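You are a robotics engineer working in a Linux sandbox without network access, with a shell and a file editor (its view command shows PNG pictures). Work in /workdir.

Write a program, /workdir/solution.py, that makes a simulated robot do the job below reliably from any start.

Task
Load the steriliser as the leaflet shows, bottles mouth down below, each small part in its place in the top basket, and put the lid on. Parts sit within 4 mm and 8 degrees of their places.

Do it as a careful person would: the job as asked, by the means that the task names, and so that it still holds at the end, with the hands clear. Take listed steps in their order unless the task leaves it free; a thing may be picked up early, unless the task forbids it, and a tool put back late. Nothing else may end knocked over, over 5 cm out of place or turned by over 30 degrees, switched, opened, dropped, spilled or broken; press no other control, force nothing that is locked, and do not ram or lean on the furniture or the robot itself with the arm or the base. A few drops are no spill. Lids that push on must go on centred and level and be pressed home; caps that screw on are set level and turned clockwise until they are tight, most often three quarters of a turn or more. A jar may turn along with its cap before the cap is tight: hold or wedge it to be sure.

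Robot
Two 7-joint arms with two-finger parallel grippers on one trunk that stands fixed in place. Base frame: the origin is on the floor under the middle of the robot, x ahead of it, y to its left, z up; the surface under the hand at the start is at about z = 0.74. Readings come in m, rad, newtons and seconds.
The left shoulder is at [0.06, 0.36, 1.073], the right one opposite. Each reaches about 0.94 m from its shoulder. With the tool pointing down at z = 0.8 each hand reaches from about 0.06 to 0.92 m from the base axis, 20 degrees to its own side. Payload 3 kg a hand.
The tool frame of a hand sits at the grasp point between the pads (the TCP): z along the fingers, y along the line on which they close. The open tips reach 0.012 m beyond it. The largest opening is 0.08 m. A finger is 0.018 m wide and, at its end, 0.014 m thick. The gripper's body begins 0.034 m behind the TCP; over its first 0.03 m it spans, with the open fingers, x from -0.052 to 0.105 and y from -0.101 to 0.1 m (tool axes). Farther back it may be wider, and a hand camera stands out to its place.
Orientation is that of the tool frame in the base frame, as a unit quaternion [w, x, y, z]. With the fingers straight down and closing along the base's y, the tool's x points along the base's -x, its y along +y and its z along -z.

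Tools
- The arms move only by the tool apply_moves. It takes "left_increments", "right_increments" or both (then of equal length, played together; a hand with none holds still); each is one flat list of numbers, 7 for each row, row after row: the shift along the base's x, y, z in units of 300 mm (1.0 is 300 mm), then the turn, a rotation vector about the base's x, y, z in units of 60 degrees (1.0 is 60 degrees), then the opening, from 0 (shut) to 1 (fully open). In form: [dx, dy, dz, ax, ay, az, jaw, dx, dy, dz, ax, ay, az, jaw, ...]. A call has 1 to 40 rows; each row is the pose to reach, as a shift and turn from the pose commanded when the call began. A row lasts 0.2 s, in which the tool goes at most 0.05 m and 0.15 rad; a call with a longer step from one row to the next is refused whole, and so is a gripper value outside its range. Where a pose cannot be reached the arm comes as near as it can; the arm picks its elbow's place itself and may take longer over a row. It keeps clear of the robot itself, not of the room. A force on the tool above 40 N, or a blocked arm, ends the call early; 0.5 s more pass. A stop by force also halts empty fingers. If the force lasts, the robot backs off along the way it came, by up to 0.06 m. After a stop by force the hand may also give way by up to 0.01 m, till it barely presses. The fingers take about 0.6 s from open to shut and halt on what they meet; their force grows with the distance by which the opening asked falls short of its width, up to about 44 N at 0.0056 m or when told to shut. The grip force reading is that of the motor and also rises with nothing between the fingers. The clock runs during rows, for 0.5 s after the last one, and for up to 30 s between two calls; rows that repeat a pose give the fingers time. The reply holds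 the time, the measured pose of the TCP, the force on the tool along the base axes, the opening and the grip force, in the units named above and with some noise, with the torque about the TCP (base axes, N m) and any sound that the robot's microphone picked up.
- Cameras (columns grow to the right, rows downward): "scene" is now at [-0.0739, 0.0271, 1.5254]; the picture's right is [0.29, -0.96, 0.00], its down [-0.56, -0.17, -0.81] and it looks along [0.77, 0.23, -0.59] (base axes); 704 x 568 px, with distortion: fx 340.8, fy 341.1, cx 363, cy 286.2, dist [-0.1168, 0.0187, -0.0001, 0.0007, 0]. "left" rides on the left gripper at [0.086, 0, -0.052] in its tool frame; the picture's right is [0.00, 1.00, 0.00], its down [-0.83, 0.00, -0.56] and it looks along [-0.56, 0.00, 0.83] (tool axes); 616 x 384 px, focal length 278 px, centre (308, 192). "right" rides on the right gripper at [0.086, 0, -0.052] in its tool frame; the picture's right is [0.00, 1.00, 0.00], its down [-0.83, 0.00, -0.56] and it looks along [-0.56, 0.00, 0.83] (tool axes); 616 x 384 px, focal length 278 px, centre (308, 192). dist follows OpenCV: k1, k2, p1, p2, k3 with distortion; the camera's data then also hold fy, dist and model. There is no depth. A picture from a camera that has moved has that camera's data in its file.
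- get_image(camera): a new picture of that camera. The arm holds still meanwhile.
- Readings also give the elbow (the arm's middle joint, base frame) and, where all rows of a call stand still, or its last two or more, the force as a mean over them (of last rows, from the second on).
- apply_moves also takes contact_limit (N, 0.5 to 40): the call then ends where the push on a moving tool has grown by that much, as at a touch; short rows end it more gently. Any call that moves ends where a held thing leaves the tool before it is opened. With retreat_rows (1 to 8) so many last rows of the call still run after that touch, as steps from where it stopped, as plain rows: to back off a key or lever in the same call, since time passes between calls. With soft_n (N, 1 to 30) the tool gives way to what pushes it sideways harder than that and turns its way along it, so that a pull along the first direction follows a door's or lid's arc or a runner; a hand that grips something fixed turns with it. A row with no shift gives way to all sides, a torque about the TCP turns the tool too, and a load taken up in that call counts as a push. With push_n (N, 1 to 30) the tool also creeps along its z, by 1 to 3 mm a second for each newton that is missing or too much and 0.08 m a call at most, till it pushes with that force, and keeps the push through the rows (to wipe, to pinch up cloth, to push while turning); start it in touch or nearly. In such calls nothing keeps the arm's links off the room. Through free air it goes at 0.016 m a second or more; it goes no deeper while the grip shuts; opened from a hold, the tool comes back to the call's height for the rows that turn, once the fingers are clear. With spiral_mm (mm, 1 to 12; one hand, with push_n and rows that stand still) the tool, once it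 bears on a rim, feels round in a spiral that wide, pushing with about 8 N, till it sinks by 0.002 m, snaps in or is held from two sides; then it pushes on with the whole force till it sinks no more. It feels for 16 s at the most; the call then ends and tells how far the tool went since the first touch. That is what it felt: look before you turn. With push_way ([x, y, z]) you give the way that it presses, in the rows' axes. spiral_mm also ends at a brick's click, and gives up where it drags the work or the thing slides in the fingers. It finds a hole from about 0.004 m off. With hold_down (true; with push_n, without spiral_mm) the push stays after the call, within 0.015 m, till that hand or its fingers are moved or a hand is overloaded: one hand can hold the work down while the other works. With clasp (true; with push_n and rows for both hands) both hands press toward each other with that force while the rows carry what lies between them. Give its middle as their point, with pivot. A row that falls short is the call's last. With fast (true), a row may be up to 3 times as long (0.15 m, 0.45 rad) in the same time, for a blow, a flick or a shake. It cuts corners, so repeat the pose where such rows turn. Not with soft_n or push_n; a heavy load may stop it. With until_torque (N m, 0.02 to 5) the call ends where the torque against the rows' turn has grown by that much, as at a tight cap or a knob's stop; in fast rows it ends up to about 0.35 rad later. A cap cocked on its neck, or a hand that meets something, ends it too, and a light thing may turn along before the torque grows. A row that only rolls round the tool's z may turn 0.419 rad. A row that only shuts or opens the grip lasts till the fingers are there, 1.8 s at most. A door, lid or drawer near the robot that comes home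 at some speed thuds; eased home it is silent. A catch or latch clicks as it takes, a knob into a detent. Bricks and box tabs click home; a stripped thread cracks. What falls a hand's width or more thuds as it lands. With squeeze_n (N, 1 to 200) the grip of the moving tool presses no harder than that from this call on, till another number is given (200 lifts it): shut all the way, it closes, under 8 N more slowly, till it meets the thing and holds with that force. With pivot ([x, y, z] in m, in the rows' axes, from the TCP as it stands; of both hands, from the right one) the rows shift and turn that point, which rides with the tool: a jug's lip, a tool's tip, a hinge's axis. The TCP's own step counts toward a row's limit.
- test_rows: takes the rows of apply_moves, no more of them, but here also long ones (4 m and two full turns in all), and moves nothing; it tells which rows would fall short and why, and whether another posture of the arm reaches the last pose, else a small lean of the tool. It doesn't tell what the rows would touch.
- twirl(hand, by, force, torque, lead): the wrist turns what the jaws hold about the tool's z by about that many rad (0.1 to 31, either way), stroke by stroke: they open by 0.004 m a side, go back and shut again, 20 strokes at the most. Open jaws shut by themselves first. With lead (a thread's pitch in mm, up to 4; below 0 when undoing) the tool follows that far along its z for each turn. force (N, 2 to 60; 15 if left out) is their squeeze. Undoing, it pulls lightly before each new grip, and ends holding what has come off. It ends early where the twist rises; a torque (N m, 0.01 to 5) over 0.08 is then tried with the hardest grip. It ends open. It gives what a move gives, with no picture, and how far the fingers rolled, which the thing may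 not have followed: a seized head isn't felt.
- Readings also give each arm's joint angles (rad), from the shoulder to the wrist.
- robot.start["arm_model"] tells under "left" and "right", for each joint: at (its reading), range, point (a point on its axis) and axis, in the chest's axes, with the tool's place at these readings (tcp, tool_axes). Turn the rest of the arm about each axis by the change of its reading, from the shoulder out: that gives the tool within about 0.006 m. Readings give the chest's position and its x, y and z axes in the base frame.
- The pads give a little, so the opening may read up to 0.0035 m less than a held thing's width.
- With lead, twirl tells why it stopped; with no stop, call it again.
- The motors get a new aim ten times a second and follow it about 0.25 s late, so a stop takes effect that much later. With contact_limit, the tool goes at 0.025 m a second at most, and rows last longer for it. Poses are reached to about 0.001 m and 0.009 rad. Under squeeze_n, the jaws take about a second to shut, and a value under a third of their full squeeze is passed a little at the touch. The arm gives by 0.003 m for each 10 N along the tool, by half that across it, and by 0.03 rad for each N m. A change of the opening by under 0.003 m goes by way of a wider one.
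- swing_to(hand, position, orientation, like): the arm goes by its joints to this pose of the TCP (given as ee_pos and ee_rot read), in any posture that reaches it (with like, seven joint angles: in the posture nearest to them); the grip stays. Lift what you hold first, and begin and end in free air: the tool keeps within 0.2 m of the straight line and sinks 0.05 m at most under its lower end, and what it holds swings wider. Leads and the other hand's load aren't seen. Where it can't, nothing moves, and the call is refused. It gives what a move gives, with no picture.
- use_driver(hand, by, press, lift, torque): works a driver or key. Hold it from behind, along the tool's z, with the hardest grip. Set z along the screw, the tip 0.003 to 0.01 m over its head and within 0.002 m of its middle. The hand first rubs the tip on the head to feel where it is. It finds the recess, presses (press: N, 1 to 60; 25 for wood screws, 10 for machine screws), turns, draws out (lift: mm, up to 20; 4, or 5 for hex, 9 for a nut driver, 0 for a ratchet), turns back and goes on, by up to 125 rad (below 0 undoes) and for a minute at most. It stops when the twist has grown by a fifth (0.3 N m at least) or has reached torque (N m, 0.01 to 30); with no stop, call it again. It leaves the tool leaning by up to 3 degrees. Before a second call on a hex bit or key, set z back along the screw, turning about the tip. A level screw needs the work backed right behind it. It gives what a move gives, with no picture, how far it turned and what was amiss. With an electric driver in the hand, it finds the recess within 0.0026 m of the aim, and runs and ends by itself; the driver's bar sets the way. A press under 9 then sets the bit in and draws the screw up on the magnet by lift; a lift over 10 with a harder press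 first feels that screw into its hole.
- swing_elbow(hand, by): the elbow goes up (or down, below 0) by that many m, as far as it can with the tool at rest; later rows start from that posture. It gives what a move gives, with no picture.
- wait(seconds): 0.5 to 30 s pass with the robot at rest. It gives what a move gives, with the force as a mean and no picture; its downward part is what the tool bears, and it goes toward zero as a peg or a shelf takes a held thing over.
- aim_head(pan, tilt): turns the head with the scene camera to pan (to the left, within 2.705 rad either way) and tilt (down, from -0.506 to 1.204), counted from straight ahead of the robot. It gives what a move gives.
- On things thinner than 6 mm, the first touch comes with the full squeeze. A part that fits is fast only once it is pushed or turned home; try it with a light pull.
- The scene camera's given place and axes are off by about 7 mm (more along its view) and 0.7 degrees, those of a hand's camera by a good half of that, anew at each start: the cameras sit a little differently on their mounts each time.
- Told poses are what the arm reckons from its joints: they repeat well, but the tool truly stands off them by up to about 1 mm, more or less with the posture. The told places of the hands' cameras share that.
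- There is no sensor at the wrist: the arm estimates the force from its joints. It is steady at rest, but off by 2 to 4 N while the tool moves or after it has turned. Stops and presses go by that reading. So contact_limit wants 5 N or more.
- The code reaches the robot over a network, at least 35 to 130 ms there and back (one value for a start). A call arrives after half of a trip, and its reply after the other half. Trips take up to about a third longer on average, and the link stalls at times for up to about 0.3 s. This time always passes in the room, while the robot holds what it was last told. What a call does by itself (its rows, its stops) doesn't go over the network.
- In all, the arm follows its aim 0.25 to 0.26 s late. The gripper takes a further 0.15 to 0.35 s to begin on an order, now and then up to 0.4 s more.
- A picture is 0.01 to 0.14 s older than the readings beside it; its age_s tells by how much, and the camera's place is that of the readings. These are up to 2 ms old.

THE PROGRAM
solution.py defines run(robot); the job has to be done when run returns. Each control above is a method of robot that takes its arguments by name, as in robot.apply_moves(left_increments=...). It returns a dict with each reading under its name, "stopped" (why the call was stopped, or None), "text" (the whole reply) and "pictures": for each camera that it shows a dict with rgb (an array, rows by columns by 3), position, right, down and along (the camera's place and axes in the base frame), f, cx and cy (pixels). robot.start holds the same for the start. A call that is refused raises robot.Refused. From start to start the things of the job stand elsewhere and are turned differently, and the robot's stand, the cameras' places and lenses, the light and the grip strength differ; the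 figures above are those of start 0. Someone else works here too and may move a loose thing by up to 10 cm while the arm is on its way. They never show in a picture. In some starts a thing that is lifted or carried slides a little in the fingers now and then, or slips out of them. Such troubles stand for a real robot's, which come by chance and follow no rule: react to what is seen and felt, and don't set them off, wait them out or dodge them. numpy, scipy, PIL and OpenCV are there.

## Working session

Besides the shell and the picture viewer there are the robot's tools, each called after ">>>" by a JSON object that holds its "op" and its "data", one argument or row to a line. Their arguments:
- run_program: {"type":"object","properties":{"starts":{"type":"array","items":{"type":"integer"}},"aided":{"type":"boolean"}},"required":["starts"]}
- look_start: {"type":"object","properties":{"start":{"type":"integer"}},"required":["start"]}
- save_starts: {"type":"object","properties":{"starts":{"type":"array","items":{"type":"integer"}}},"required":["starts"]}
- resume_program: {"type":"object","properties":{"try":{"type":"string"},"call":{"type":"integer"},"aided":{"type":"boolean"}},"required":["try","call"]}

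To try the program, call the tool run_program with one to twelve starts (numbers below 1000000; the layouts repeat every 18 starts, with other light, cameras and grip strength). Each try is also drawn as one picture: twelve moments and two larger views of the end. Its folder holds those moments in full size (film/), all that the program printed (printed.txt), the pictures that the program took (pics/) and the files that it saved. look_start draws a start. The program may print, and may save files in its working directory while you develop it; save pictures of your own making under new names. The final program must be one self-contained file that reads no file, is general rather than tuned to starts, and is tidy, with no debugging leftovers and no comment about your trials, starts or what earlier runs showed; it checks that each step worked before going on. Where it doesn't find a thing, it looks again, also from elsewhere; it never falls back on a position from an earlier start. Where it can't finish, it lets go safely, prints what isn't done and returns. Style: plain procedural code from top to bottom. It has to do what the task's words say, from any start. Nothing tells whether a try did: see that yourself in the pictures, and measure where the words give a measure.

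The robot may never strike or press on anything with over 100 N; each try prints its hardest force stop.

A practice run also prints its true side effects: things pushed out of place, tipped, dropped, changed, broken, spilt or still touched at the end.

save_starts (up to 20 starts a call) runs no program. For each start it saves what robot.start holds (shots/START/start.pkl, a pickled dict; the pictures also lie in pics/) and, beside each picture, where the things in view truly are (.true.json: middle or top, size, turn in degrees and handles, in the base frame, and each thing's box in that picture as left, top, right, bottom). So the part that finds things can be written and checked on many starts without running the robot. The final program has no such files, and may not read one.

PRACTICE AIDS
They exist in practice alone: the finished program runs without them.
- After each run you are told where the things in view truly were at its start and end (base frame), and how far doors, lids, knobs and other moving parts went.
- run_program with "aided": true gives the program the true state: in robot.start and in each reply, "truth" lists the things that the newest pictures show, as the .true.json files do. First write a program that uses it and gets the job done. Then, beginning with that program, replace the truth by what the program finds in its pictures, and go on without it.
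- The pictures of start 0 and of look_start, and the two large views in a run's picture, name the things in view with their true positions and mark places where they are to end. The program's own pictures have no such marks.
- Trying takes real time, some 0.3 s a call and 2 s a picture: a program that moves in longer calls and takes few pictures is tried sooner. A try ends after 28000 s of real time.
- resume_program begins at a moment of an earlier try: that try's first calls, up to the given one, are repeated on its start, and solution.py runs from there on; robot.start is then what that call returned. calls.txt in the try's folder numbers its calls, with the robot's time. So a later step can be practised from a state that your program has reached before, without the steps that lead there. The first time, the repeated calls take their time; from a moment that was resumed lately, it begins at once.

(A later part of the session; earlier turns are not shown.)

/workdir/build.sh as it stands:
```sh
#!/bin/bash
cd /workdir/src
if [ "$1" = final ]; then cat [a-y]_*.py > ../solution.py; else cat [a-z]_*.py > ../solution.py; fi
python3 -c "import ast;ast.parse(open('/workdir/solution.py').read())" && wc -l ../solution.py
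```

```bash
cd /workdir && cat src/f_plan.py src/g_job.py
```

```text
# ------------------------------------------------------------------------------------------------------------- planning

# For each kind, in the leaflet's order: what it goes on, and where its foot belongs in that thing's frame.
SEATS = {
    'bottle': ('base', [(u, v, 45.5) for u, v in mirrored(72, 40)]),
    'basket': ('base', [(0, 0, 149.5)]),
    'ring': ('basket', [(u, v, 3.8) for u, v in mirrored(52, 0) + mirrored(0, 56)]),
    'teat': ('basket', [(u, v, 3.8) for u, v in mirrored(52, 56)]),
    'soother': ('basket', [(u, v, 5) for u, v in mirrored(104, 0)]),
    'hood': ('basket', [(u, v, 3.8) for u, v in mirrored(104, 56)]),
    'lid': ('basket', [(0, 0, 24.5)]),
}

# tips: heights on the upright thing that the fingertips come down to, the surest first; fallen: the same for a fallen
# one; spare: how much higher they may stay; drop: how far above its seat it may be let go; play: room at each pad
# before they shut; squeeze, press: newtons in the grip and on the seat.
GRIPS = {
    'bottle': SimpleNamespace(tips=(75,), fallen=(76, 50, 20), spare=9, drop=6, play=5, squeeze=22, press=7),
    'basket': SimpleNamespace(tips=(34,), fallen=(34,), spare=2, drop=0, play=9, squeeze=25, press=12),
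    'ring': SimpleNamespace(tips=(2.5,), fallen=(1,), spare=4, drop=6, play=4, squeeze=18, press=7),
    'teat': SimpleNamespace(tips=(4.5, 22), fallen=(4.5, 22, -8), spare=2, drop=7, play=4, squeeze=15, press=7),
    'soother': SimpleNamespace(tips=(31.5,), fallen=(19, 31.5, 2), spare=0, drop=10, play=5, squeeze=18, press=7),
    'hood': SimpleNamespace(tips=(10,), fallen=(10, 0, 20), spare=10, drop=14, play=4, squeeze=18, press=7),
    'lid': SimpleNamespace(tips=(42,), fallen=(42,), spare=4, drop=0, play=8, squeeze=35, press=20),
}
YAWS, TILTS = np.arange(-240.0, 241, 10), np.arange(-45.0, 51, 5)
TABLE_TILTS = (-30, 45)    # the most that the hand can lean with its fingers down at the table


def seats(job, kind):
    """The places for this kind, as (the thing that has them, the spot in its frame)."""
    owner = known(job, SEATS[kind][0])[0]
    return [(owner, np.array(spot, float)) for spot in SEATS[kind][1]]


def seat_pos(seat):
    return seat[0].pos + seat[0].rot @ seat[1]


def seated(thing, seat):
    offset = middle(thing) - seat_pos(seat) - HEIGHTS[thing.kind] / 2 * UP
    if thing.lost or thing.hand or np.linalg.norm(offset[:2]) > 3.7:
        return False
    if thing.kind in PARTS:
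        return abs(offset[2]) < 3 and lean(thing) < 7
    highest_corner = offset[2] + abs(thing.rot[2, :2]) @ TRAY
    return highest_corner < 3 and abs(wrap(heading(thing) - heading(seat[0]), 180)) < 2


def free_seats(job, kinds):
    """The (kind, seat) pairs still to be filled, in order, and the seats of each kind from the farthest on."""
    return [(kind, seat) for kind in kinds
            for seat in sorted(seats(job, kind), key=lambda seat: -np.linalg.norm(seat_pos(seat) - SHOULDERS['right']))
            if not any(seated(thing, seat) for thing in known(job, kind))]


def misfit_cost(kind, angle):
    """What it costs to put a thing down turned by this angle from the way that the leaflet shows."""
    cost = {'basket': np.inf, 'lid': np.inf, 'soother': 80}.get(kind, 0)
    return np.where(abs(wrap(angle, 180)) < 1, 0, cost)


def grasp_poses(foot, axis, tip, yaws, tilts):
    """Poses with the pads on the axis of a thing, and the fingertips' last corner at the height `tip` on it."""
    poses = np.stack(np.broadcast_arrays(0.0, 0.0, 0.0, yaws, tilts), axis=-1).reshape(-1, 5)
    along = tool_axes(poses)[..., 2]
    height = tip + 5.5 * abs(along @ axis) + 9 * np.linalg.norm(np.cross(along, axis), axis=1)
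    poses[:, :3] = foot + height[:, None] * axis - 6 * along
    return poses


def clearance_maps(job, target=None):
    return [height_map(job, margin, target) for margin in (2, 4, 8)]


def pose_costs(job, hand, poses, rise, opening, maps, lifts):
    """For each lift of each pose: its cost in nearness to things and to the arm's limits; infinite if unusable."""
    costs = np.full((len(lifts), len(poses)), np.inf)
    usable = np.flatnonzero(strain(hand, poses) >= 0)
    for height in (0, rise + 12):
        usable = usable[attainable(job, hand, raised(poses[usable], height))] if len(usable) else usable
    points = hand_points(opening)
    for heights, cost, gap in zip(maps, (30, 10, 0), (0.5, 1, 1.4)):
        if len(usable):
            clear = gaps(hand, poses[usable], points, heights) + lifts[:, None] > gap
            costs[:, usable] = np.where(clear, cost, costs[:, usable])
            usable = usable[clear[-1]]
    for pose in job.failed[hand]:
        costs += 50 * (np.linalg.norm(poses - pose, axis=1) < 28)
    costs += np.clip(25 - np.minimum(strain(hand, poses), strain(hand, raised(poses, rise))), 0, 25)
    costs += 100 * np.maximum(0.35 - wrist_bend(hand, poses), 0)
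    return costs + 0.5 * abs(poses[:, 4]) + 0.2 * np.maximum(-poses[:, 4], 0)


def rise_over(thing, pose):
    """How far above this grasp the hand waits, with the fingertips clear of the thing."""
    return skin(thing)[:, 2].max() + 28 - pose[2]


def rise_at(seat):
    """How far above its seat a thing waits, clear of the whole of what it goes into."""
    return skin(seat[0])[:, 2].max() + 12 - seat_pos(seat)[2]


def breadth(kind, tip):
    """The width of an upright thing between pads that come down to this height on it."""
    points = SKINS[kind]
    return 2 * np.linalg.norm(points[points[:, 2] > tip, :2], axis=1).max()


def seating_costs(job, hand, thing, tip, seat):
    """For each lift, tilt and yaw of a grasp on the upright thing: the cost of the best way to seat it from there."""
    grip, offset = GRIPS[thing.kind], wrap(heading(seat[0]) - heading(thing), 10)
    poses = grasp_poses(seat_pos(seat), UP, tip, YAWS + offset, TILTS[:, None])
    costs = pose_costs(job, hand, poses, rise_at(seat) + grip.spare + 6, breadth(thing.kind, tip) + 2 * grip.play,
                       clearance_maps(job), np.arange(grip.spare + grip.drop + 1) - 0.3)
    costs = np.min([costs[drop:drop + grip.spare + 1] + 2 * drop for drop in range(grip.drop + 1)], axis=0)
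    change = YAWS + offset - YAWS[:, None]
    turning = 0.1 * abs(change) + misfit_cost(thing.kind, heading(thing) + change - heading(seat[0]))
    return (costs.reshape(-1, len(TILTS), 1, len(YAWS)) + turning).min(-1)


def cheapest_grasp(job, hand, thing, tip, costs, lifts, widths):
    """The plan with the least of these costs, which run over lifts, tilts and yaws."""
    costs = costs + 3 * lifts[:, None, None] + 0.05 * abs(YAWS - job.pose[hand][3])
    lift, tilt, yaw = np.unravel_index(costs.argmin(), costs.shape)
    return SimpleNamespace(cost=costs.min(), hand=hand, thing=thing, tip=tip, lift=lifts[lift], tilt=TILTS[tilt],
                           yaw=YAWS[yaw], width=np.broadcast_to(widths, len(YAWS))[yaw])


def plan_upright(job, hand, things, tip, seat):
    """Plans for grasping each of these upright things: so as to reach the seat, or without one just to move it."""
    grip, width = GRIPS[things[0].kind], breadth(things[0].kind, tip)
    lifts, plans, seating = np.arange(grip.spare + 1), [], {}
    for thing in things:
        facing = round(heading(thing)) if misfit_cost(thing.kind, 90) else 0
        if facing not in seating:
            seating[facing] = seating_costs(job, hand, thing, tip, seat) if seat else 0
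        poses = grasp_poses(thing.pos, thing.rot[:, 2], tip, YAWS, TILTS[:, None])
        costs = pose_costs(job, hand, poses, rise_over(thing, poses[0]), width + 2 * grip.play,
                           clearance_maps(job, thing), lifts).reshape(-1, len(TILTS), len(YAWS))
        costs += seating[facing] + 40 * grip.tips.index(tip)
        if thing.kind not in PARTS:    # a low camera comes close to a broad thing, and sees little of its rim
            costs += 3 * np.maximum(-TILTS[:, None], 0)
        plans.append(cheapest_grasp(job, hand, thing, tip, costs, lifts, width))
    return plans


def plan_fallen(job, hand, thing, tip):
    """The plan for grasping a fallen thing: across its axis if there is room, and so that the hand can right it."""
    grip, axis, maps = GRIPS[thing.kind], thing.rot[:, 2], clearance_maps(job, thing)
    lifts, costs, widths = np.arange(-4, 8), [], []
    for yaw in YAWS:
        poses = grasp_poses(thing.pos, axis, tip, yaw, TILTS)
        seen = axis @ tool_axes(poses)
        points = (skin(thing) - poses[TILTS == 0, :3]) @ tool_axes(poses[TILTS == 0])[0]
        widths.append(2 * abs(points[abs(points[:, 0]) < 9, 1]).max())
        opening = widths[-1] + 2 * grip.play
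        cost = pose_costs(job, hand, poses, rise_over(thing, poses[0]), min(opening, WIDEST), maps, lifts)
        upright_at = np.degrees(np.arctan2(seen[:, 0], -seen[:, 2]))
        left_over = 3 * abs(upright_at - np.clip(upright_at, *TABLE_TILTS)) + 0.2 * abs(upright_at)
        askew = np.arcsin(np.minimum(abs(seen[:, 1]), 1))
        costs.append(cost + left_over + 200 * np.sin(2 * askew) + 150 * askew + (np.inf if opening > WIDEST else 0))
    return cheapest_grasp(job, hand, thing, tip, np.stack(costs, axis=-1) + 40 * grip.fallen.index(tip), lifts, widths)


def upright(thing):
    return lean(thing) < (15 if thing.kind in PARTS else 30)


def plan_pick(job, kind, seat):
    """Which thing to take next, with which hand and how. Strays go first, as they may lie in the way of the others."""
    waiting = [thing for thing in known(job, kind) if not any(seated(thing, place) for place in seats(job, kind))]
    strays = [thing for thing in waiting if not upright(thing) or thing.pos[2] > TABLE + 30]
    hands = ('right', 'left') if kind in PARTS else ('left', 'right')
    for things, goal, hand in product((strays, waiting), (seat, None), hands):
        standing = [thing for thing in things if upright(thing)]
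        plans = [plan for tip in GRIPS[kind].tips if standing for plan in plan_upright(job, hand, standing, tip, goal)]
        plans += [plan_fallen(job, hand, thing, tip) for thing, tip in product(things, GRIPS[kind].fallen)
                  if goal is None and not upright(thing)]
        plans = [plan for plan in plans if np.isfinite(plan.cost)]
        if plans:
            return min(plans, key=lambda plan: plan.cost)
    raise GiveUp(f'no hand can get hold of a {kind}')


def put_poses(job, hand, place, yaws, tilts):
    """Poses in which the thing in this hand has its foot over the place and its lowest point level with it."""
    thing, offset, rot = job.held[hand]
    poses = np.stack(np.broadcast_arrays(0.0, 0.0, 0.0, yaws, tilts), axis=-1).reshape(-1, 5)
    axes, points = tool_axes(poses), SKINS[thing.kind][::7]
    poses[:, :3] = place - axes @ offset
    poses[:, 2] += points[:, 2].min() - (axes[:, 2] @ rot @ points.T).min(1)
    return poses


def upright_tilt(job, hand):
    """The tilt at which the thing in this hand is upright."""
    axis = job.held[hand][2][:, 2]
    return np.degrees(np.arctan2(axis[0], -axis[2]))


def release_opening(job, hand):
    return min(job.width[hand] + 1 + 2 * GRIPS[job.held[hand][0].kind].play, WIDEST)


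def plan_seating(job, hand, seat):
    """The pose in which the held thing is on its seat, and how far above that it has to be let go; or None."""
    thing, _, rot = job.held[hand]
    tilt, small = upright_tilt(job, hand), thing.kind in PARTS
    long_side = tool_axes((0, 0, 0, 0, tilt)) @ rot[:, 0]
    square = heading(seat[0]) - np.degrees(np.arctan2(long_side[1], long_side[0]))
    slants, drops = np.arange(-6, 7, 2) if small else np.zeros(1), np.arange(GRIPS[thing.kind].drop + 3 * small + 1)
    poses = put_poses(job, hand, seat_pos(seat), YAWS + wrap(square, 10), tilt + slants[:, None])
    costs = pose_costs(job, hand, poses, rise_at(seat), release_opening(job, hand), clearance_maps(job), drops)
    costs += 2 * drops[:, None] + 7 * abs(poses[:, 4] - tilt) + 0.1 * abs(poses[:, 3] - job.pose[hand][3])
    costs += misfit_cost(thing.kind, poses[:, 3] - square)
    drop, best = np.unravel_index(costs.argmin(), costs.shape)
    return (poses[best], drops[drop]) if np.isfinite(costs.min()) and abs(rot[1, 2]) < 0.15 else None


def plan_setting_down(job, hand):
    """(Pose, floor height) pairs, the best first, for standing the held thing on the mat or on the table before it."""
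    mat, rot = known(job, 'mat')[0], job.held[hand][2]
    maps, surroundings = clearance_maps(job), height_map(job, 40)
    places = [mat.pos + (-250, along, 0) for along in (-20, 90, 220, 360, 600)]
    places += [mat.pos + mat.rot @ (u, v, 4) for u, v in product((-80, 0, 80), (-45, 0, 45))]
    options = []
    for place in places:
        poses = put_poses(job, hand, place, YAWS[::3], TILTS[:, None])
        costs = pose_costs(job, hand, poses, 50, min(job.width[hand] + 24, WIDEST), maps, np.array([3]))[0]
        axes, on_mat = tool_axes(poses) @ rot[:, 2], place[2] > TABLE + 2
        costs += (3 + 2 * on_mat) * np.degrees(np.arccos(np.clip(axes[:, 2], -1, 1)))
        inward = axes[:, :2] @ unit((SHOULDERS[hand] - place)[:2])    # what topples toward the arm is hard to right
        costs += 200 * np.maximum(inward, 0)
        costs += 0.1 * abs(poses[:, 3] - job.pose[hand][3]) + abs(place - mat.pos) @ (0.1, 0.4, 0)
        costs[gaps(hand, poses, load_points(job, hand), surroundings) < -4] = np.inf
        options += [(costs.min(), poses[costs.argmin()], place[2])] if np.isfinite(costs.min()) else []
    return [option[1:] for option in sorted(options, key=lambda option: option[0])]


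# -------------------------------------------------------------------------------------------------------------- the job

# Where else to try, along and across the steriliser, when a thing comes to rest too high on its seat.
NUDGES = np.array([(0, 0, 0), (0, 0, 0), (0, 2, 0), (0, -2, 0), (2, 0, 0), (-2, 0, 0)], float)


def take_hold(job, hand, thing):
    pos, axes = job.tool[hand]
    job.held[hand], thing.hand, thing.on = (thing, (thing.pos - pos) @ axes, axes.T @ thing.rot), hand, None


def square_up(job, hand, thing, centred):
    """Takes the thing to be square to the pads, and if `centred` to be midway between them."""
    pos, axes = job.tool[hand]
    across, axis = axes[:, 1], thing.rot[:, 2]
    spin = Rotation.align_vectors(square_to(axis, across) if abs(axis @ across) < 0.7 else axis, axis)[0].as_matrix()
    pinch = thing.pos + axis * ((pos - thing.pos) @ axis)
    shift = centred * across * ((pos - pinch) @ across)
    relocate(job, thing, pinch + shift + spin @ (thing.pos - pinch), spin @ thing.rot)


def let_go(job, hand, opening):
    """Opens the hand. Its thing counts as lost until it has been seen again."""
    thing = job.held[hand][0]
    job.held[hand], thing.hand, thing.lost = None, None, True
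    set_jaws(job, hand, opening)


def still_held(job, hand):
    """After a stop: whether the fingers still meet something when they shut."""
    set_jaws(job, hand, 0)
    return job.width[hand] > 6


def carry(job, hand, goal):
    """Takes the held thing to the goal, and tells whether it got there. A slip on the way is an upset."""
    for _ in range(3):
        path = route(job, hand, goal, job.width[hand])
        if path is None:
            break
        if move(job, hand, path) and job.width[hand] > 6:
            return True
        if not still_held(job, hand):
            kind = job.held[hand][0].kind
            let_go(job, hand, WIDEST)
            raise Upset(f'a {kind} slipped out of the fingers')
        unwind(job, hand)
    job.failed[hand].append(goal)
    return False


def pick(job, plan):
    hand, thing, grip = plan.hand, plan.thing, GRIPS[plan.thing.kind]
    opening = plan.width + 2 * grip.play

    def grasp():
        return raised(grasp_poses(thing.pos, thing.rot[:, 2], plan.tip, plan.yaw, plan.tilt)[0], plan.lift)

    def fail(reason):
        job.failed[hand].append(grasp())
        thing.lost = True
        raise Upset(reason)

    make_room(job, hand)
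    rise = rise_over(thing, grasp())
    if not travel(job, hand, raised(grasp(), rise), opening):
        fail(f'the hand did not get to a {thing.kind}')
    before = thing.pos
    if not track(job, thing, [photograph(job, hand)], STANDING) or np.linalg.norm(thing.pos - before) > 5:
        thing.lost = True
        raise Upset(f'a {thing.kind} is no longer where it was')
    move(job, hand, [raised(grasp(), rise), grasp()], contact_limit=8)
    if job.tool[hand][0][2] < grasp()[2] + 3:
        set_jaws(job, hand, 0, squeeze_n=grip.squeeze)
    narrowest = plan.width - 7 if upright(thing) else 6
    if not narrowest < job.width[hand] < opening - 3:
        set_jaws(job, hand, opening)
        move(job, hand, [raised(grasp(), rise)])
        fail(f'the fingers missed a {thing.kind}')

    square_up(job, hand, thing, centred=True)
    take_hold(job, hand, thing)


def aim_at_seat(job, hand, seat):
    """Brings the held thing over its seat and checks both in a picture. Returns the plan for seating it."""
    thing, owner = job.held[hand][0], seat[0]
    for _ in range(4):
        plan = plan_seating(job, hand, seat)
        if plan is None:
            break
        if not carry(job, hand, raised(plan[0], rise_at(seat))):
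            continue
        pictures = [photograph(job, hand)]
        if not track(job, thing, pictures, IN_FINGERS):
            break
        if thing.kind == 'lid':    # it may hang lopsided from its knob, but the press on its seat levels it
            square_up(job, hand, thing, centred=False)
        take_hold(job, hand, thing)
        if in_view(job, owner, pictures) and not track(job, owner, pictures, STANDING if owner.on else ON_TABLE):
            owner.lost = True
            raise Upset(f'the {owner.kind} is no longer where it was')
        plan = plan_seating(job, hand, seat)
        if plan is not None and np.linalg.norm(plan[0][3:] - job.pose[hand][3:]) < 25:
            return plan
    job.failed[hand].append(raised(job.pose[hand], -rise_at(seat)))
    raise Upset(f'a {thing.kind} cannot be seated as it is held')


def put(job, hand, seat):
    """Lowers the held thing onto its seat, lets go once it is down, and checks that it stays there."""
    thing, grip, rise = job.held[hand][0], GRIPS[job.held[hand][0].kind], rise_at(seat)
    for nudge in NUDGES:
        pose, drop = aim_at_seat(job, hand, seat)
        pose[:3] += seat[0].rot @ nudge
        pose[:2] += job.pose[hand][:2] - job.tool[hand][0][:2]    # the arm stands a little off its aim
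        opening = release_opening(job, hand)
        lowest = raised(pose, drop if thing.kind in PARTS else -14)
        move(job, hand, [raised(pose, rise), lowest], contact_limit=grip.press)
        if job.tool[hand][0][2] - pose[2] < max(drop, grip.drop) + 2.2 or not still_held(job, hand):
            break
        move(job, hand, [raised(pose, rise)])
    else:
        seat[0].lost = True
        raise Upset(f'a {thing.kind} does not go down onto its seat')

    low = job.pose[hand]
    clear = raised(low, rise_over(thing, low))
    let_go(job, hand, opening)
    relocate(job, thing, np.r_[thing.pos[:2], seat_pos(seat)[2]], turn('z', heading(thing)))
    thing.on = seat[0]
    for attempt in range(3):
        if attempt:    # a thing can cling to the pads, and comes off them when it is set down again
            move(job, hand, [raised(low, -1.5 * attempt)], contact_limit=7)
            set_jaws(job, hand, opening + 4 * attempt)
        move(job, hand, [clear])
        if track(job, thing, [photograph(job, hand)], STANDING):
            thing.lost = False
            break
    if not seated(thing, seat):
        thing.lost = True
        raise Upset(f'a {thing.kind} does not show on its seat')


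def set_down(job, hand, lowest):
    """Lowers the held thing until it touches, lets go and lifts the hand clear."""
    thing = job.held[hand][0]
    move(job, hand, [lowest], contact_limit=7)
    clear = raised(job.pose[hand], rise_over(thing, job.pose[hand]))
    let_go(job, hand, min(job.width[hand] + 24, WIDEST))
    move(job, hand, [raised(job.pose[hand], -1), clear])


def set_aside(job, hand):
    """Stands the held thing in a free place, from where it can be grasped anew."""
    for pose, floor in plan_setting_down(job, hand):
        if carry(job, hand, raised(pose, 40)):
            thing = job.held[hand][0]
            if track(job, thing, [photograph(job, hand)], IN_FINGERS):
                take_hold(job, hand, thing)
            return set_down(job, hand, raised(job.pose[hand], floor - 1 - skin(thing)[:, 2].min()))
    raise GiveUp('there is no room to set a thing down')


def recover(job):
    """After an upset: frees the hands and finds out where everything is."""
    for hand in SHOULDERS:
        if job.held[hand] is not None:
            try:
                set_aside(job, hand)
            except Upset as upset:
                print('Looking again:', upset)
    take_stock(job)


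def load(job, kinds):
    """Fills all seats of these kinds in order, until a look from three sides shows every one of them filled."""
    for _ in range(len(free_seats(job, kinds)) + 16):
        if not free_seats(job, kinds):
            look_over(job, seat_pos((known(job, 'base')[0], 120 * UP)))
            take_stock(job)
            if not free_seats(job, kinds):
                return
        kind, seat = free_seats(job, kinds)[0]
        plan = plan_pick(job, kind, seat)
        try:
            pick(job, plan)
            put(job, plan.hand, seat)
        except Upset as upset:
            print('Looking again:', upset)
            recover(job)
    raise GiveUp('too many steps went wrong')


def begin(robot):
    """All that is known: the things, each hand's measured and commanded pose, what it holds, and its camera."""
    job = SimpleNamespace(robot=robot, things=[], sill_end=-np.inf, tool={}, width={}, joints={}, commanded={},
                          held=dict.fromkeys(SHOULDERS), jaw=dict.fromkeys(SHOULDERS, WIDEST),
                          pose={hand: np.zeros(5) for hand in SHOULDERS}, failed={hand: [] for hand in SHOULDERS},
                          mount={hand: np.zeros(6) for hand in SHOULDERS},
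                          cast={hand: colour_cast(robot.start['pictures'][hand]['rgb']) for hand in SHOULDERS})
    take_readings(job, robot.start)
    for hand in SHOULDERS:
        adopt_reading(job, hand)
    return job


def run(robot):
    job = begin(robot)
    small_parts = ('ring', 'teat', 'soother', 'hood')
    try:
        survey(job)
        load(job, ('bottle',))
        load(job, ('bottle', 'basket'))
        load(job, small_parts)
        load(job, small_parts + ('lid',))
        print('The steriliser is loaded and its lid is on.')
    except (GiveUp, robot.Refused) as reason:
        missing = [kind for kind, _ in free_seats(job, SEATS)] if job.things else list(SEATS)
        print(f'Stopped, as {reason}. Not in place:', ', '.join(missing))
    for hand in SHOULDERS:
        if job.held[hand] is not None:
            set_down(job, hand, raised(job.pose[hand], TABLE - skin(job.held[hand][0])[:, 2].min()))
        park(job, hand)
```

```bash
cd /workdir && cat src/z_dev.py dev/odd.py dev/endcheck.py dev/ends.py dev/bottles.py; head -30 dev/ends22.txt
```

```text
def _watch():
    import time
    G = globals()
    def wrap_fn(name, after):
        inner = G[name]
        def outer(*a, **k):
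            t0 = time.process_time(); pre = [(x.pos, x.rot) for x in a if hasattr(x, 'rot')]
            r = inner(*a, **k)
            after(r, pre, time.process_time() - t0, *a, **k)
            return r
        G[name] = outer
    last = {}
    wrap_fn('fit_best', lambda r, pre, dt, *a, **k: last.update(score=r))
    def tr(r, pre, dt, job, t, pictures, freedom):
        d = t.pos - pre[0][0]; s = Rotation.from_matrix(t.rot @ pre[0][1].T).as_rotvec(degrees=True)
        if t.hand: d, s = d @ job.tool[t.hand][1], s @ job.tool[t.hand][1]
        print('   %s %s %.2f%s' % ('in hand' if t.hand else 'track%d' % len(pictures), t.kind, evidence(job, t, pictures) if r else last['score'], '' if r else ' UNSEEN'), d.round(1), s.round(1))
    wrap_fn('track', tr)
    wrap_fn('plan_pick', lambda p, pre, dt, job, kind, seat: print(kind, p.hand, p.thing.pos.round(), 'lean %.0f' % lean(p.thing), seat[1][:2], 'cost %.0f tip %g+%g yaw %g tilt %g w %.0f cpu %.1f' % (p.cost, p.tip, p.lift, p.yaw, p.tilt, p.width, dt)))
    wrap_fn('plan_seating', lambda p, pre, dt, job, hand, seat: last.update(seating=p))
    def lg(r, pre, dt, job, hand, opening):
        p = last.pop('seating', None)
        if p is not None: print('   let go', (job.tool[hand][0] - p[0][:3]).round(1), 'drop', p[1], 'yaw %.0f tilt %.0f' % tuple(p[0][3:]))
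        else: print('   let go at', job.pose[hand].round())
    wrap_fn('let_go', lg)
    for name in ('find_part', 'find_large'):
        wrap_fn(name, lambda r, pre, dt, job, t, *a: print('FIND', t.kind, 'lost' if t.lost else 'found', '%.2f' % last.get('score', 0), t.pos.round(1), 'lean %.0f head %.0f cpu %.0f' % (lean(t), heading(t), dt)))
    def lo(r, pre, dt, job, target):
        out = []
        for t in job.things:
            if t.kind in SEATS and t.on is not None and t.on.kind == SEATS[t.kind][0]:
                s = min(seats(job, t.kind), key=lambda s: np.linalg.norm(seat_pos(s) - t.pos)); o = middle(t) - seat_pos(s) - HEIGHTS[t.kind] / 2 * UP
                out.append('%s %.1f/%.1f/%.1f' % (t.kind[:2], np.linalg.norm(o[:2]), o[2], lean(t)))
        print('LOOK', target.round(), 'cpu %.0f' % dt, ' '.join(out))
    wrap_fn('look_over', lo)
    def sv(r, pre, dt, job):
        print('left', job.mount['left'].round(2)); print(job.mount['right'].round(2)); print('survey cpu %.0f' % dt, [(t.kind, t.pos.round(1).tolist(), round(heading(t))) for t in job.things[:5]])
    wrap_fn('survey', sv)
    wrap_fn('begin', lambda r, *a: G.update(JOB=r))
_watch()


def _drops(seed, count, kinds):
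    rng = np.random.default_rng(seed); G = globals(); inner = G['move']
    todo = {k: int(rng.integers(PARTS.get(k, 1))) for k in rng.choice(kinds, count, replace=False)}; seen = {}
    def outer(job, hand, poses, opening=None, **options):
        held = job.held[hand]
        if held is not None and not options and len(poses) > 6 and held[0].kind in todo:
            ids = seen.setdefault(held[0].kind, [])
            if id(held[0]) not in ids: ids.append(id(held[0]))
            if len(ids) - 1 == todo[held[0].kind]:
                del todo[held[0].kind]
                path = subdivide(np.r_[[job.pose[hand]], poses], 5, 90); path = path[:max(3, int(len(path) * rng.uniform(0.05, 1)))]
                inner(job, hand, path[1:]); print('DROP', held[0].kind, held[0].pos.round())
                set_jaws(job, hand, job.width[hand] + 16); set_jaws(job, hand, job.width[hand] + 12); set_jaws(job, hand, 0)
                return False
        return inner(job, hand, poses, opening, **options)
    G['move'] = outer
DROPS = (0, ())


_run = run
def run(robot):
    import pickle, traceback, time
    log = []
    if DROPS[0]: _drops(int(abs(robot.start['left_ee_pos'][0] * 1e4 + robot.start['right_ee_pos'][1] * 1e6)) + int(robot.start['pictures']['left']['rgb'].sum()), *DROPS)
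    class Rec:
        start = robot.start
        Refused = robot.Refused
        def __getattr__(self, name):
            def call(**kw):
                r = getattr(robot, name)(**kw)
                slim = dict(r)
                if r.get('pictures'):
                    slim['pictures'] = {c: {**p, 'rgb': cv2.imencode('.png', p['rgb'])[1]} for c, p in r['pictures'].items()}
                log.append((name, kw, slim))
                extra = [l for l in r.get('text', '').split('\n') if not l.startswith(('stops so far', 'left_', 'right_', 'chest', 'head', 'time_s', 'left joints', 'right joints'))] if name == 'apply_moves' else [name] * (name != 'get_image')
                extra = [l for l in extra if l and 'changed by as much as was asked' not in l]
                if extra: print('  #%d' % len(log), r.get('time_s'), ' | '.join(extra)[:260])
                return r
            return call
    try:
        rec = Rec(); _run(rec)
    except Exception:
        print(traceback.format_exc()[-1200:])
    pickle.dump((robot.start, log), open('log.pkl', 'wb'))
    print('calls', len(log), 'time', [r['time_s'] for n, k, r in log if 'time_s' in r][-1:], 'cpu %.0f' % time.process_time())
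    print(' ' * 2600)
import sys,re,glob,os
from truth import *
def verdict(d):
    """last true pose of everything that is up in the steriliser, against the seats"""
    if not os.path.exists(d+'/log.pkl'): return
    st,log=pickle.load(open(d+'/log.pkl','rb')); seen=[]
    for n,(name,kw,r) in enumerate(log):
        if name=='get_image':
            for t in r.get('truth') or []:
                k=NAMES.get(t['name'])
                if k: seen.append((n+1,k,np.array(t['centre'])*1000,t['tilt'],t['yaw']))
    if not seen: return
    last=lambda k:([(0,k,np.zeros(3))]+[s for s in seen if s[1]==k])[-1]
    b=last('base'); out=[]
    for k,(own,spots) in SEATS.items():
        o=b; z=740
        if own=='basket':
            z=889.5; o=last('basket') if last('basket')[2][2]>900 and last('basket')[2][2]<921 else b
        row=[]
        for sp in spots:
            p=np.r_[o[2][:2],z]+turn('z',o[4])@sp+UP*H[k]/2
            c=[s for s in seen if s[1]==k and np.linalg.norm(s[2]-p)<20]
            if not c: row.append('?'); continue
            s=c[-1]; e=s[2]-p; bad=np.linalg.norm(e)>3.2 or s[3]>5
            row.append(('!' if bad else '')+'%.1f/%.0f/%.0f'%(np.linalg.norm(e[:2]),e[2],s[3])+('/y%.0f@%d'%(wrap(s[4]-o[4],180),s[0]) if k in('basket','lid') else '/y%.0f'%wrap(s[4]-o[4],180) if k=='soother' else ''))
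        out.append(k[:2]+' '+' '.join(row))
    print('  TRUE',' | '.join(out))
for d in sorted(glob.glob('/workdir/runs/%03d_*'%int(sys.argv[1]))):
    if len(sys.argv)>2 and d.split('start')[-1] not in sys.argv[2].split(','): continue
    print('==',d.split('/')[-1]); head=''; nfind=0
    for l in open(d+'/printed.txt'):
        l=l.rstrip()
        if not l: continue
        v=re.findall(r'\[([^\]]*)\]',l); f=lambda s:max(abs(float(x)) for x in s.split())
        if ' cost ' in l:
            head=l
            if int(l.split('lean')[1].split()[0])>3: print(l[:150]); head=''
            continue
        odd=not l.startswith(('   track','   in hand','   let go','LOOK','left [','[','survey','FIND','The ster'))
        if l.startswith('FIND'): nfind+=1; odd=nfind>4 or 'lost' in l
        if l.startswith(('   in hand','   track')):
            sc=float(re.search(r' (-?\d\.\d\d)',l).group(1)); odd=sc<0.58 or f(v[0])>4 or f(v[1])>7
        if l.startswith('   let go'): odd='drop' not in l or abs(float(v[0].split()[2])-float(l.split('drop')[1].split()[0]))>5
        if l.startswith('LOOK'):
            w=[m for m in re.findall(r'(\w\w) ([\d.]+)/(-?[\d.]+)/([\d.]+)',l) if float(m[1])>2.6 or abs(float(m[2]))>2 or float(m[3])>5]
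            if w: print('LOOK',w)
        if l.startswith('calls'): head=''
        if odd:
            if head: print(head[:150]); head=''
            print(l[:190])
    verdict(d)
import sys; sys.path.insert(0,'/workdir')
from solution import *
K={'b':'bottle','h':'hood','r':'ring','t':'teat','s':'soother'}
for l in open(sys.argv[1]):
    w=l.split(); c=np.array(w[1:3],float); R=turn('z',float(w[3]))[:2,:2]; e={}
    for x in w[4:]:
        p=(np.array(x[1:].split(','),float)-c)@R
        e.setdefault(x[0],[]).append(min(np.linalg.norm(p-s[:2]) for s in np.array(SEATS[K[x[0]]][1])))
    print(w[0],' '.join('%s(%d) %.1f'%(k,len(v),max(v)) for k,v in sorted(e.items())))
# the last two hand pictures of each try (the closing look at the loaded steriliser), side by side
import sys,glob,cv2,numpy as np
ds=sorted(glob.glob('/workdir/runs/%03d_*'%int(sys.argv[1])))[int(sys.argv[2]):int(sys.argv[3])]; tiles=[]
for d in ds:
    ps=sorted(glob.glob(d+'/pics/*.png'))[-3:]
    row=[cv2.rotate(cv2.imread(p),cv2.ROTATE_180)[20:364,88:528] for p in ps]
    cv2.putText(row[0],d.split('start')[-1],(5,22),0,0.8,(0,255,255),2); tiles.append(np.hstack(row))
cv2.imwrite(sys.argv[4],np.vstack(tiles))
# the look at the bottles just before the basket is fetched
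import sys,glob,cv2,numpy as np
t=[]
for d in sorted(glob.glob('/workdir/runs/%03d_*'%int(sys.argv[1]))):
    ps=sorted(glob.glob(d+'/pics/*.png'))[13:]; s=''.join(p.split('_')[-1][0] for p in ps)
    i=s.find('l'*9); i=i+1 if i>=0 else s.find('lll')-2
    im=cv2.rotate(cv2.imread(ps[i]),cv2.ROTATE_180)[0:320,128:488].copy(); cv2.putText(im,d.split('start')[-1],(5,22),0,0.7,(0,255,255),2); t.append(im)
while len(t)%4: t.append(t[0]*0)
cv2.imwrite('/tmp/a.png',np.vstack([np.hstack(t[i:i+4]) for i in range(0,len(t),4)]))
212 636 29 -73 b620,-52 h614,-87 r583,11 t599,-38 h551,111 r621,78 t567,61 h721,-55 r691,44 t705,-6 b695,-28 h659,143 r651,-21 t675,94 s606,127
213 618 -76 -80 b671,-141 h580,-188 r562,-86 t571,-137 h691,-169 r609,-26 t553,-35 b567,-12 h545,16 r673,-68 t664,-16 b591,-154 h655,36 r626,-127 t681,-118
214 614 18 -85 b581,-58 h567,-91 r559,13 t563,-39 b661,-52 h550,116 r611,69 t676,-30 h678,-82 r670,22 t666,74 b568,87 h661,127 r620,-34 t555,64
215 684 27 -82 b735,-39 h757,-67 r631,19 t637,-33 h615,121 r677,78 t623,70 h644,-84 r741,35 t747,-17 b655,-50 h724,138 r693,-25 s700,-77 s669,129
216 606 108 -77 h576,-6 r551,95 t564,45 h684,19 r595,158 t649,171 b662,47 h528,196 r662,120 t540,146 h637,221 r619,56 t673,70 s584,209 s630,6
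217 689 71 -89 b650,-2 h634,-34 r634,70 t633,18 b730,0 h742,176 r688,123 t746,20 h631,173 r745,72 t632,123 h746,-32 r690,19 t744,124 s690,-32
5414 636 29 -73 b619,-52 h613,-88 r582,12 t674,95 h720,-54 r621,78 t566,62 h550,112 r691,45 t704,-4 b697,-28 h658,145 r650,-21 t598,-38 s605,128
5415 618 -76 -80 b670,-141 h580,-189 r563,-86 t572,-137 h691,-170 r610,-26 t682,-120 b567,-13 h545,15 r673,-68 t666,-16 b591,-154 h656,35 r627,-129 t555,-36
5416 614 18 -85 b580,-58 h566,-90 r558,13 t563,-39 b660,-52 h549,117 r609,70 t553,64 b648,92 h678,-81 r671,22 t674,-30 b568,86 h661,125 r618,-35
5417 684 27 -82 b736,-39 h755,-68 r631,18 t638,-33 b714,105 h615,121 r677,79 t622,69 h645,-84 r741,35 t749,-17 b656,-50 h725,138 r692,-24 t734,86
5418 606 108 -77 h576,-7 r552,95 t564,44 h529,196 r595,158 t540,145 b662,48 h685,18 r662,119 t649,171 h637,221 r619,57 t674,69 s583,208 s631,6
5419 689 71 -89 b651,-2 h636,-34 r634,69 t635,18 b731,-1 h744,176 r688,123 t747,20 b648,142 h631,173 r746,72 t633,122 b728,145 h747,-32 r691,18
```

```bash
cd /workdir && ./build.sh && grep -n "^DROPS" solution.py
```

```text
1567 ../solution.py
1538:DROPS = (0, ())
```

>>> {"op": "run_program", "data": {
  "starts": [216,5,104,103,200,202],
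  "aided": true
}}

```text
start 216: the program ran to its end; ended at 612 s after 263 calls; force stops 0; side effects: none; picture: runs/024_start216/film.png
truly, at the start (base frame, m): steriliser base middle [0.606, 0.108, 0.818], turned -77.0 degrees; washed bottle middle [0.828, -0.112, 0.794], turned -90.0 degrees; washed hood middle [0.764, -0.112, 0.765], turned -90.0 degrees; washed ring middle [0.7, -0.112, 0.754], turned -90.0 degrees; latex teat middle [0.636, -0.112, 0.763], turned -90.0 degrees; washed bottle middle [0.828, -0.184, 0.794], turned -90.0 degrees; washed hood middle [0.764, -0.184, 0.765], turned -90.0 degrees; washed ring middle [0.7, -0.184, 0.754], turned -90.0 degrees; latex teat middle [0.636, -0.184, 0.763], turned -90.0 degrees; washed bottle middle [0.828, -0.256, 0.794], turned -90.0 degrees; washed hood middle [0.764, -0.256, 0.765], turned -90.0 degrees; washed ring middle [0.7, -0.256, 0.754], turned -90.0 degrees; latex teat middle [0.636, -0.256, 0.763], turned -90.0 degrees; washed bottle middle [0.828, -0.328, 0.794], turned -90.0 degrees; washed hood middle [0.764, -0.328, 0.765], turned -90.0 degrees; washed ring middle [0.7, -0.328, 0.754], turned -90.0 degrees
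truly, at the end (base frame, m): steriliser base middle [0.606, 0.108, 0.818], turned -77.0 degrees; washed hood middle [0.575, -0.006, 0.915], turned -107.0 degrees; washed ring middle [0.552, 0.095, 0.904], turned -67.0 degrees; latex teat middle [0.564, 0.045, 0.913], turned -117.0 degrees; washed hood middle [0.528, 0.196, 0.915], turned -87.0 degrees; washed ring middle [0.595, 0.158, 0.904], turned -66.0 degrees; latex teat middle [0.539, 0.146, 0.913], turned -86.0 degrees; washed bottle middle [0.662, 0.047, 0.836], turned -87.0 degrees; washed hood middle [0.683, 0.018, 0.915], turned -97.0 degrees; washed ring middle [0.661, 0.119, 0.904], turned -147.0 degrees; latex teat middle [0.649, 0.171, 0.913], turned -100.0 degrees; washed hood middle [0.638, 0.221, 0.915], turned -97.0 degrees; washed ring middle [0.618, 0.057, 0.904], turned -54.0 degrees; latex teat middle [0.673, 0.069, 0.913], turned -76.0 degrees; dummy middle [0.583, 0.208, 0.916], turned -77.0 degrees; dummy middle [0.629, 0.006, 0.916], turned -77.0 degrees

start 5: the program ran to its end; ended at 632 s after 259 calls; force stops 0; side effects: none; picture: runs/024_start5/film.png
truly, at the start (base frame, m): steriliser base middle [0.661, 0.076, 0.818], turned -99.0 degrees; washed bottle middle [0.858, -0.162, 0.794], turned -91.0 degrees; washed hood middle [0.794, -0.161, 0.765], turned -91.0 degrees; washed ring middle [0.73, -0.159, 0.754], turned -91.0 degrees; latex teat middle [0.666, -0.158, 0.763], turned -91.0 degrees; washed bottle middle [0.857, -0.234, 0.794], turned -91.0 degrees; washed hood middle [0.793, -0.233, 0.765], turned -91.0 degrees; washed ring middle [0.729, -0.231, 0.754], turned -91.0 degrees; latex teat middle [0.665, -0.23, 0.763], turned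 -91.0 degrees; washed bottle middle [0.855, -0.306, 0.794], turned -91.0 degrees; washed hood middle [0.791, -0.304, 0.765], turned -91.0 degrees; washed ring middle [0.727, -0.303, 0.754], turned -91.0 degrees; latex teat middle [0.663, -0.302, 0.763], turned -91.0 degrees; washed bottle middle [0.854, -0.378, 0.794], turned -91.0 degrees; washed hood middle [0.79, -0.376, 0.765], turned -91.0 degrees; washed ring middle [0.726, -0.375, 0.754], turned -91.0 degrees
truly, at the end (base frame, m): steriliser base middle [0.661, 0.076, 0.818], turned -99.0 degrees; washed bottle middle [0.61, 0.011, 0.836], turned -100.0 degrees; washed hood middle [0.59, -0.018, 0.915], turned -75.0 degrees; washed ring middle [0.608, 0.084, 0.904], turned -129.0 degrees; latex teat middle [0.726, 0.118, 0.913], turned -119.0 degrees; washed bottle middle [0.689, -0.002, 0.836], turned -90.0 degrees; washed hood middle [0.734, 0.17, 0.915], turned -22.0 degrees; washed ring middle [0.67, 0.127, 0.904], turned -89.0 degrees; latex teat middle [0.709, 0.015, 0.913], turned -89.0 degrees; washed hood middle [0.622, 0.186, 0.915], turned -59.0 degrees; washed ring middle [0.717, 0.067, 0.904], turned -89.0 degrees; latex teat middle [0.598, 0.033, 0.913], turned -90.0 degrees; washed hood middle [0.7, -0.036, 0.915], turned -89.0 degrees; washed ring middle [0.654, 0.024, 0.904], turned -71.0 degrees; latex teat middle [0.614, 0.136, 0.913], turned -89.0 degrees; dummy middle [0.645, -0.029, 0.916], turned -99.0 degrees

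start 104: the program ran to its end; ended at 598 s after 258 calls; force stops 0; side effects: none; picture: runs/024_start104/film.png
truly, at the start (base frame, m): steriliser base middle [0.636, 0.029, 0.818], turned -73.0 degrees; washed bottle middle [0.828, -0.212, 0.794], turned -90.0 degrees; washed hood middle [0.764, -0.212, 0.765], turned -90.0 degrees; washed ring middle [0.7, -0.212, 0.754], turned -90.0 degrees; latex teat middle [0.636, -0.212, 0.763], turned -90.0 degrees; washed bottle middle [0.828, -0.284, 0.794], turned -90.0 degrees; washed hood middle [0.764, -0.284, 0.765], turned -90.0 degrees; washed ring middle [0.7, -0.284, 0.754], turned -90.0 degrees; latex teat middle [0.636, -0.284, 0.763], turned -90.0 degrees; washed bottle middle [0.828, -0.356, 0.794], turned -90.0 degrees; washed hood middle [0.764, -0.356, 0.765], turned -90.0 degrees; washed ring middle [0.7, -0.356, 0.754], turned -90.0 degrees; latex teat middle [0.636, -0.356, 0.763], turned -90.0 degrees; washed bottle middle [0.828, -0.428, 0.794], turned -90.0 degrees; washed hood middle [0.764, -0.428, 0.765], turned -90.0 degrees; washed ring middle [0.7, -0.428, 0.754], turned -90.0 degrees
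truly, at the end (base frame, m): steriliser base middle [0.636, 0.029, 0.818], turned -73.0 degrees; washed bottle middle [0.619, -0.053, 0.836], turned -93.0 degrees; washed hood middle [0.614, -0.088, 0.915], turned -93.0 degrees; washed ring middle [0.582, 0.011, 0.904], turned -43.0 degrees; latex teat middle [0.598, -0.038, 0.913], turned -83.0 degrees; washed hood middle [0.552, 0.109, 0.915], turned -93.0 degrees; washed ring middle [0.621, 0.077, 0.904], turned -62.0 degrees; latex teat middle [0.568, 0.06, 0.913], turned -93.0 degrees; washed hood middle [0.721, -0.055, 0.915], turned -93.0 degrees; washed ring middle [0.69, 0.044, 0.904], turned -103.0 degrees; latex teat middle [0.705, -0.005, 0.913], turned -105.0 degrees; washed bottle middle [0.696, -0.028, 0.836], turned -93.0 degrees; washed hood middle [0.658, 0.143, 0.915], turned -83.0 degrees; washed ring middle [0.651, -0.021, 0.904], turned -90.0 degrees; latex teat middle [0.674, 0.094, 0.913], turned -93.0 degrees; dummy middle [0.605, 0.127, 0.916], turned -73.0 degrees

start 103: the program ran to its end; ended at 651 s after 274 calls; force stops 0; side effects: none; picture: runs/024_start103/film.png
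truly, at the start (base frame, m): steriliser base middle [0.651, 0.1, 0.818], turned -112.0 degrees; washed bottle middle [0.863, -0.159, 0.794], turned -89.0 degrees; washed hood middle [0.799, -0.16, 0.765], turned -89.0 degrees; washed ring middle [0.735, -0.161, 0.754], turned -89.0 degrees; latex teat middle [0.671, -0.162, 0.763], turned -89.0 degrees; washed bottle middle [0.864, -0.231, 0.794], turned -89.0 degrees; washed hood middle [0.8, -0.232, 0.765], turned -89.0 degrees; washed ring middle [0.736, -0.233, 0.754], turned -89.0 degrees; latex teat middle [0.672, -0.234, 0.763], turned -89.0 degrees; washed bottle middle [0.865, -0.303, 0.794], turned -89.0 degrees; washed hood middle [0.801, -0.304, 0.765], turned -89.0 degrees; washed ring middle [0.737, -0.305, 0.754], turned -89.0 degrees; latex teat middle [0.673, -0.306, 0.763], turned -89.0 degrees; washed bottle middle [0.866, -0.375, 0.794], turned -89.0 degrees; washed hood middle [0.802, -0.376, 0.765], turned -89.0 degrees; washed ring middle [0.738, -0.377, 0.754], turned -89.0 degrees
truly, at the end (base frame, m): steriliser base middle [0.651, 0.1, 0.818], turned -112.0 degrees; washed hood middle [0.639, 0.216, 0.915], turned -52.0 degrees; washed ring middle [0.633, 0.051, 0.904], turned -82.0 degrees; latex teat middle [0.619, 0.169, 0.913], turned -82.0 degrees; washed bottle middle [0.662, 0.017, 0.836], turned -152.0 degrees; washed hood middle [0.743, 0.175, 0.915], turned -12.0 degrees; washed ring middle [0.705, 0.078, 0.904], turned -92.0 degrees; latex teat middle [0.581, 0.071, 0.913], turned -91.0 degrees; washed hood middle [0.56, 0.024, 0.915], turned -92.0 degrees; washed ring middle [0.671, 0.147, 0.904], turned -73.0 degrees; latex teat middle [0.684, 0.03, 0.913], turned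 -81.0 degrees; washed hood middle [0.664, -0.018, 0.915], turned -102.0 degrees; washed ring middle [0.6, 0.119, 0.904], turned -131.0 degrees; latex teat middle [0.722, 0.126, 0.913], turned -112.0 degrees; dummy middle [0.613, 0.002, 0.916], turned -112.0 degrees; dummy middle [0.691, 0.196, 0.916], turned 68.0 degrees

start 200: the program ran to its end; ended at 738 s after 306 calls; force stops 0; side effects: none; picture: runs/024_start200/film.png
truly, at the start (base frame, m): steriliser base middle [0.68, 0.123, 0.818], turned -107.0 degrees; washed bottle middle [0.857, -0.158, 0.794], turned -90.0 degrees; washed hood middle [0.793, -0.158, 0.765], turned -90.0 degrees; washed ring middle [0.729, -0.158, 0.754], turned -90.0 degrees; latex teat middle [0.665, -0.158, 0.763], turned -90.0 degrees; washed bottle middle [0.857, -0.23, 0.794], turned -90.0 degrees; washed hood middle [0.793, -0.23, 0.765], turned -90.0 degrees; washed ring middle [0.729, -0.23, 0.754], turned -90.0 degrees; latex teat middle [0.665, -0.23, 0.763], turned -90.0 degrees; washed bottle middle [0.858, -0.302, 0.794], turned -90.0 degrees; washed hood middle [0.794, -0.302, 0.765], turned -90.0 degrees; washed ring middle [0.73, -0.302, 0.754], turned -90.0 degrees; latex teat middle [0.666, -0.302, 0.763], turned -90.0 degrees; washed bottle middle [0.858, -0.374, 0.794], turned -90.0 degrees; washed hood middle [0.794, -0.374, 0.765], turned -90.0 degrees; washed ring middle [0.73, -0.374, 0.754], turned -90.0 degrees
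truly, at the end (base frame, m): steriliser base middle [0.68, 0.123, 0.818], turned -107.0 degrees; washed bottle middle [0.621, 0.065, 0.836], turned -107.0 degrees; washed hood middle [0.658, 0.237, 0.915], turned -27.0 degrees; washed ring middle [0.666, 0.073, 0.904], turned -86.0 degrees; latex teat middle [0.642, 0.187, 0.913], turned -39.0 degrees; washed bottle middle [0.698, 0.043, 0.836], turned -87.0 degrees; washed hood middle [0.598, 0.038, 0.915], turned -76.0 degrees; washed ring middle [0.737, 0.108, 0.904], turned -59.0 degrees; latex teat middle [0.719, 0.056, 0.913], turned -67.0 degrees; washed hood middle [0.704, 0.005, 0.915], turned -90.0 degrees; washed ring middle [0.629, 0.138, 0.904], turned -94.0 degrees; latex teat middle [0.612, 0.088, 0.913], turned -48.0 degrees; washed hood middle [0.766, 0.205, 0.915], turned -141.0 degrees; washed ring middle [0.697, 0.172, 0.904], turned -67.0 degrees; latex teat middle [0.749, 0.156, 0.913], turned 23.0 degrees; dummy middle [0.651, 0.023, 0.916], turned -107.0 degrees

start 202: the program ran to its end; ended at 617 s after 257 calls; force stops 0; side effects: none; picture: runs/024_start202/film.png
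truly, at the start (base frame, m): steriliser base middle [0.634, 0.019, 0.818], turned -107.0 degrees; washed bottle middle [0.828, -0.212, 0.794], turned -90.0 degrees; washed hood middle [0.764, -0.212, 0.765], turned -90.0 degrees; washed ring middle [0.7, -0.212, 0.754], turned -90.0 degrees; latex teat middle [0.636, -0.212, 0.763], turned -90.0 degrees; washed bottle middle [0.828, -0.284, 0.794], turned -90.0 degrees; washed hood middle [0.764, -0.284, 0.765], turned -90.0 degrees; washed ring middle [0.7, -0.284, 0.754], turned -90.0 degrees; latex teat middle [0.636, -0.284, 0.763], turned -90.0 degrees; washed bottle middle [0.828, -0.356, 0.794], turned -90.0 degrees; washed hood middle [0.764, -0.356, 0.765], turned -90.0 degrees; washed ring middle [0.7, -0.356, 0.754], turned -90.0 degrees; latex teat middle [0.636, -0.356, 0.763], turned -90.0 degrees; washed bottle middle [0.828, -0.428, 0.794], turned -90.0 degrees; washed hood middle [0.764, -0.428, 0.765], turned -90.0 degrees; washed ring middle [0.7, -0.428, 0.754], turned -90.0 degrees
truly, at the end (base frame, m): steriliser base middle [0.634, 0.019, 0.818], turned -107.0 degrees; washed bottle middle [0.575, -0.039, 0.836], turned -97.0 degrees; washed hood middle [0.55, -0.064, 0.915], turned -87.0 degrees; washed ring middle [0.617, -0.031, 0.904], turned -109.0 degrees; latex teat middle [0.594, 0.086, 0.913], turned -87.0 degrees; washed bottle middle [0.652, -0.063, 0.836], turned -107.0 degrees; washed hood middle [0.609, 0.135, 0.915], turned -87.0 degrees; washed ring middle [0.688, 0.003, 0.904], turned -96.0 degrees; latex teat middle [0.565, -0.015, 0.913], turned -97.0 degrees; washed hood middle [0.657, -0.097, 0.915], turned -97.0 degrees; washed ring middle [0.648, 0.069, 0.904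], turned -88.0 degrees; latex teat middle [0.672, -0.046, 0.913], turned -87.0 degrees; washed hood middle [0.716, 0.101, 0.915], turned -97.0 degrees; washed ring middle [0.58, 0.035, 0.904], turned -118.0 degrees; latex teat middle [0.702, 0.053, 0.913], turned -97.0 degrees; dummy middle [0.604, -0.081, 0.916], turned -107.0 degrees
```

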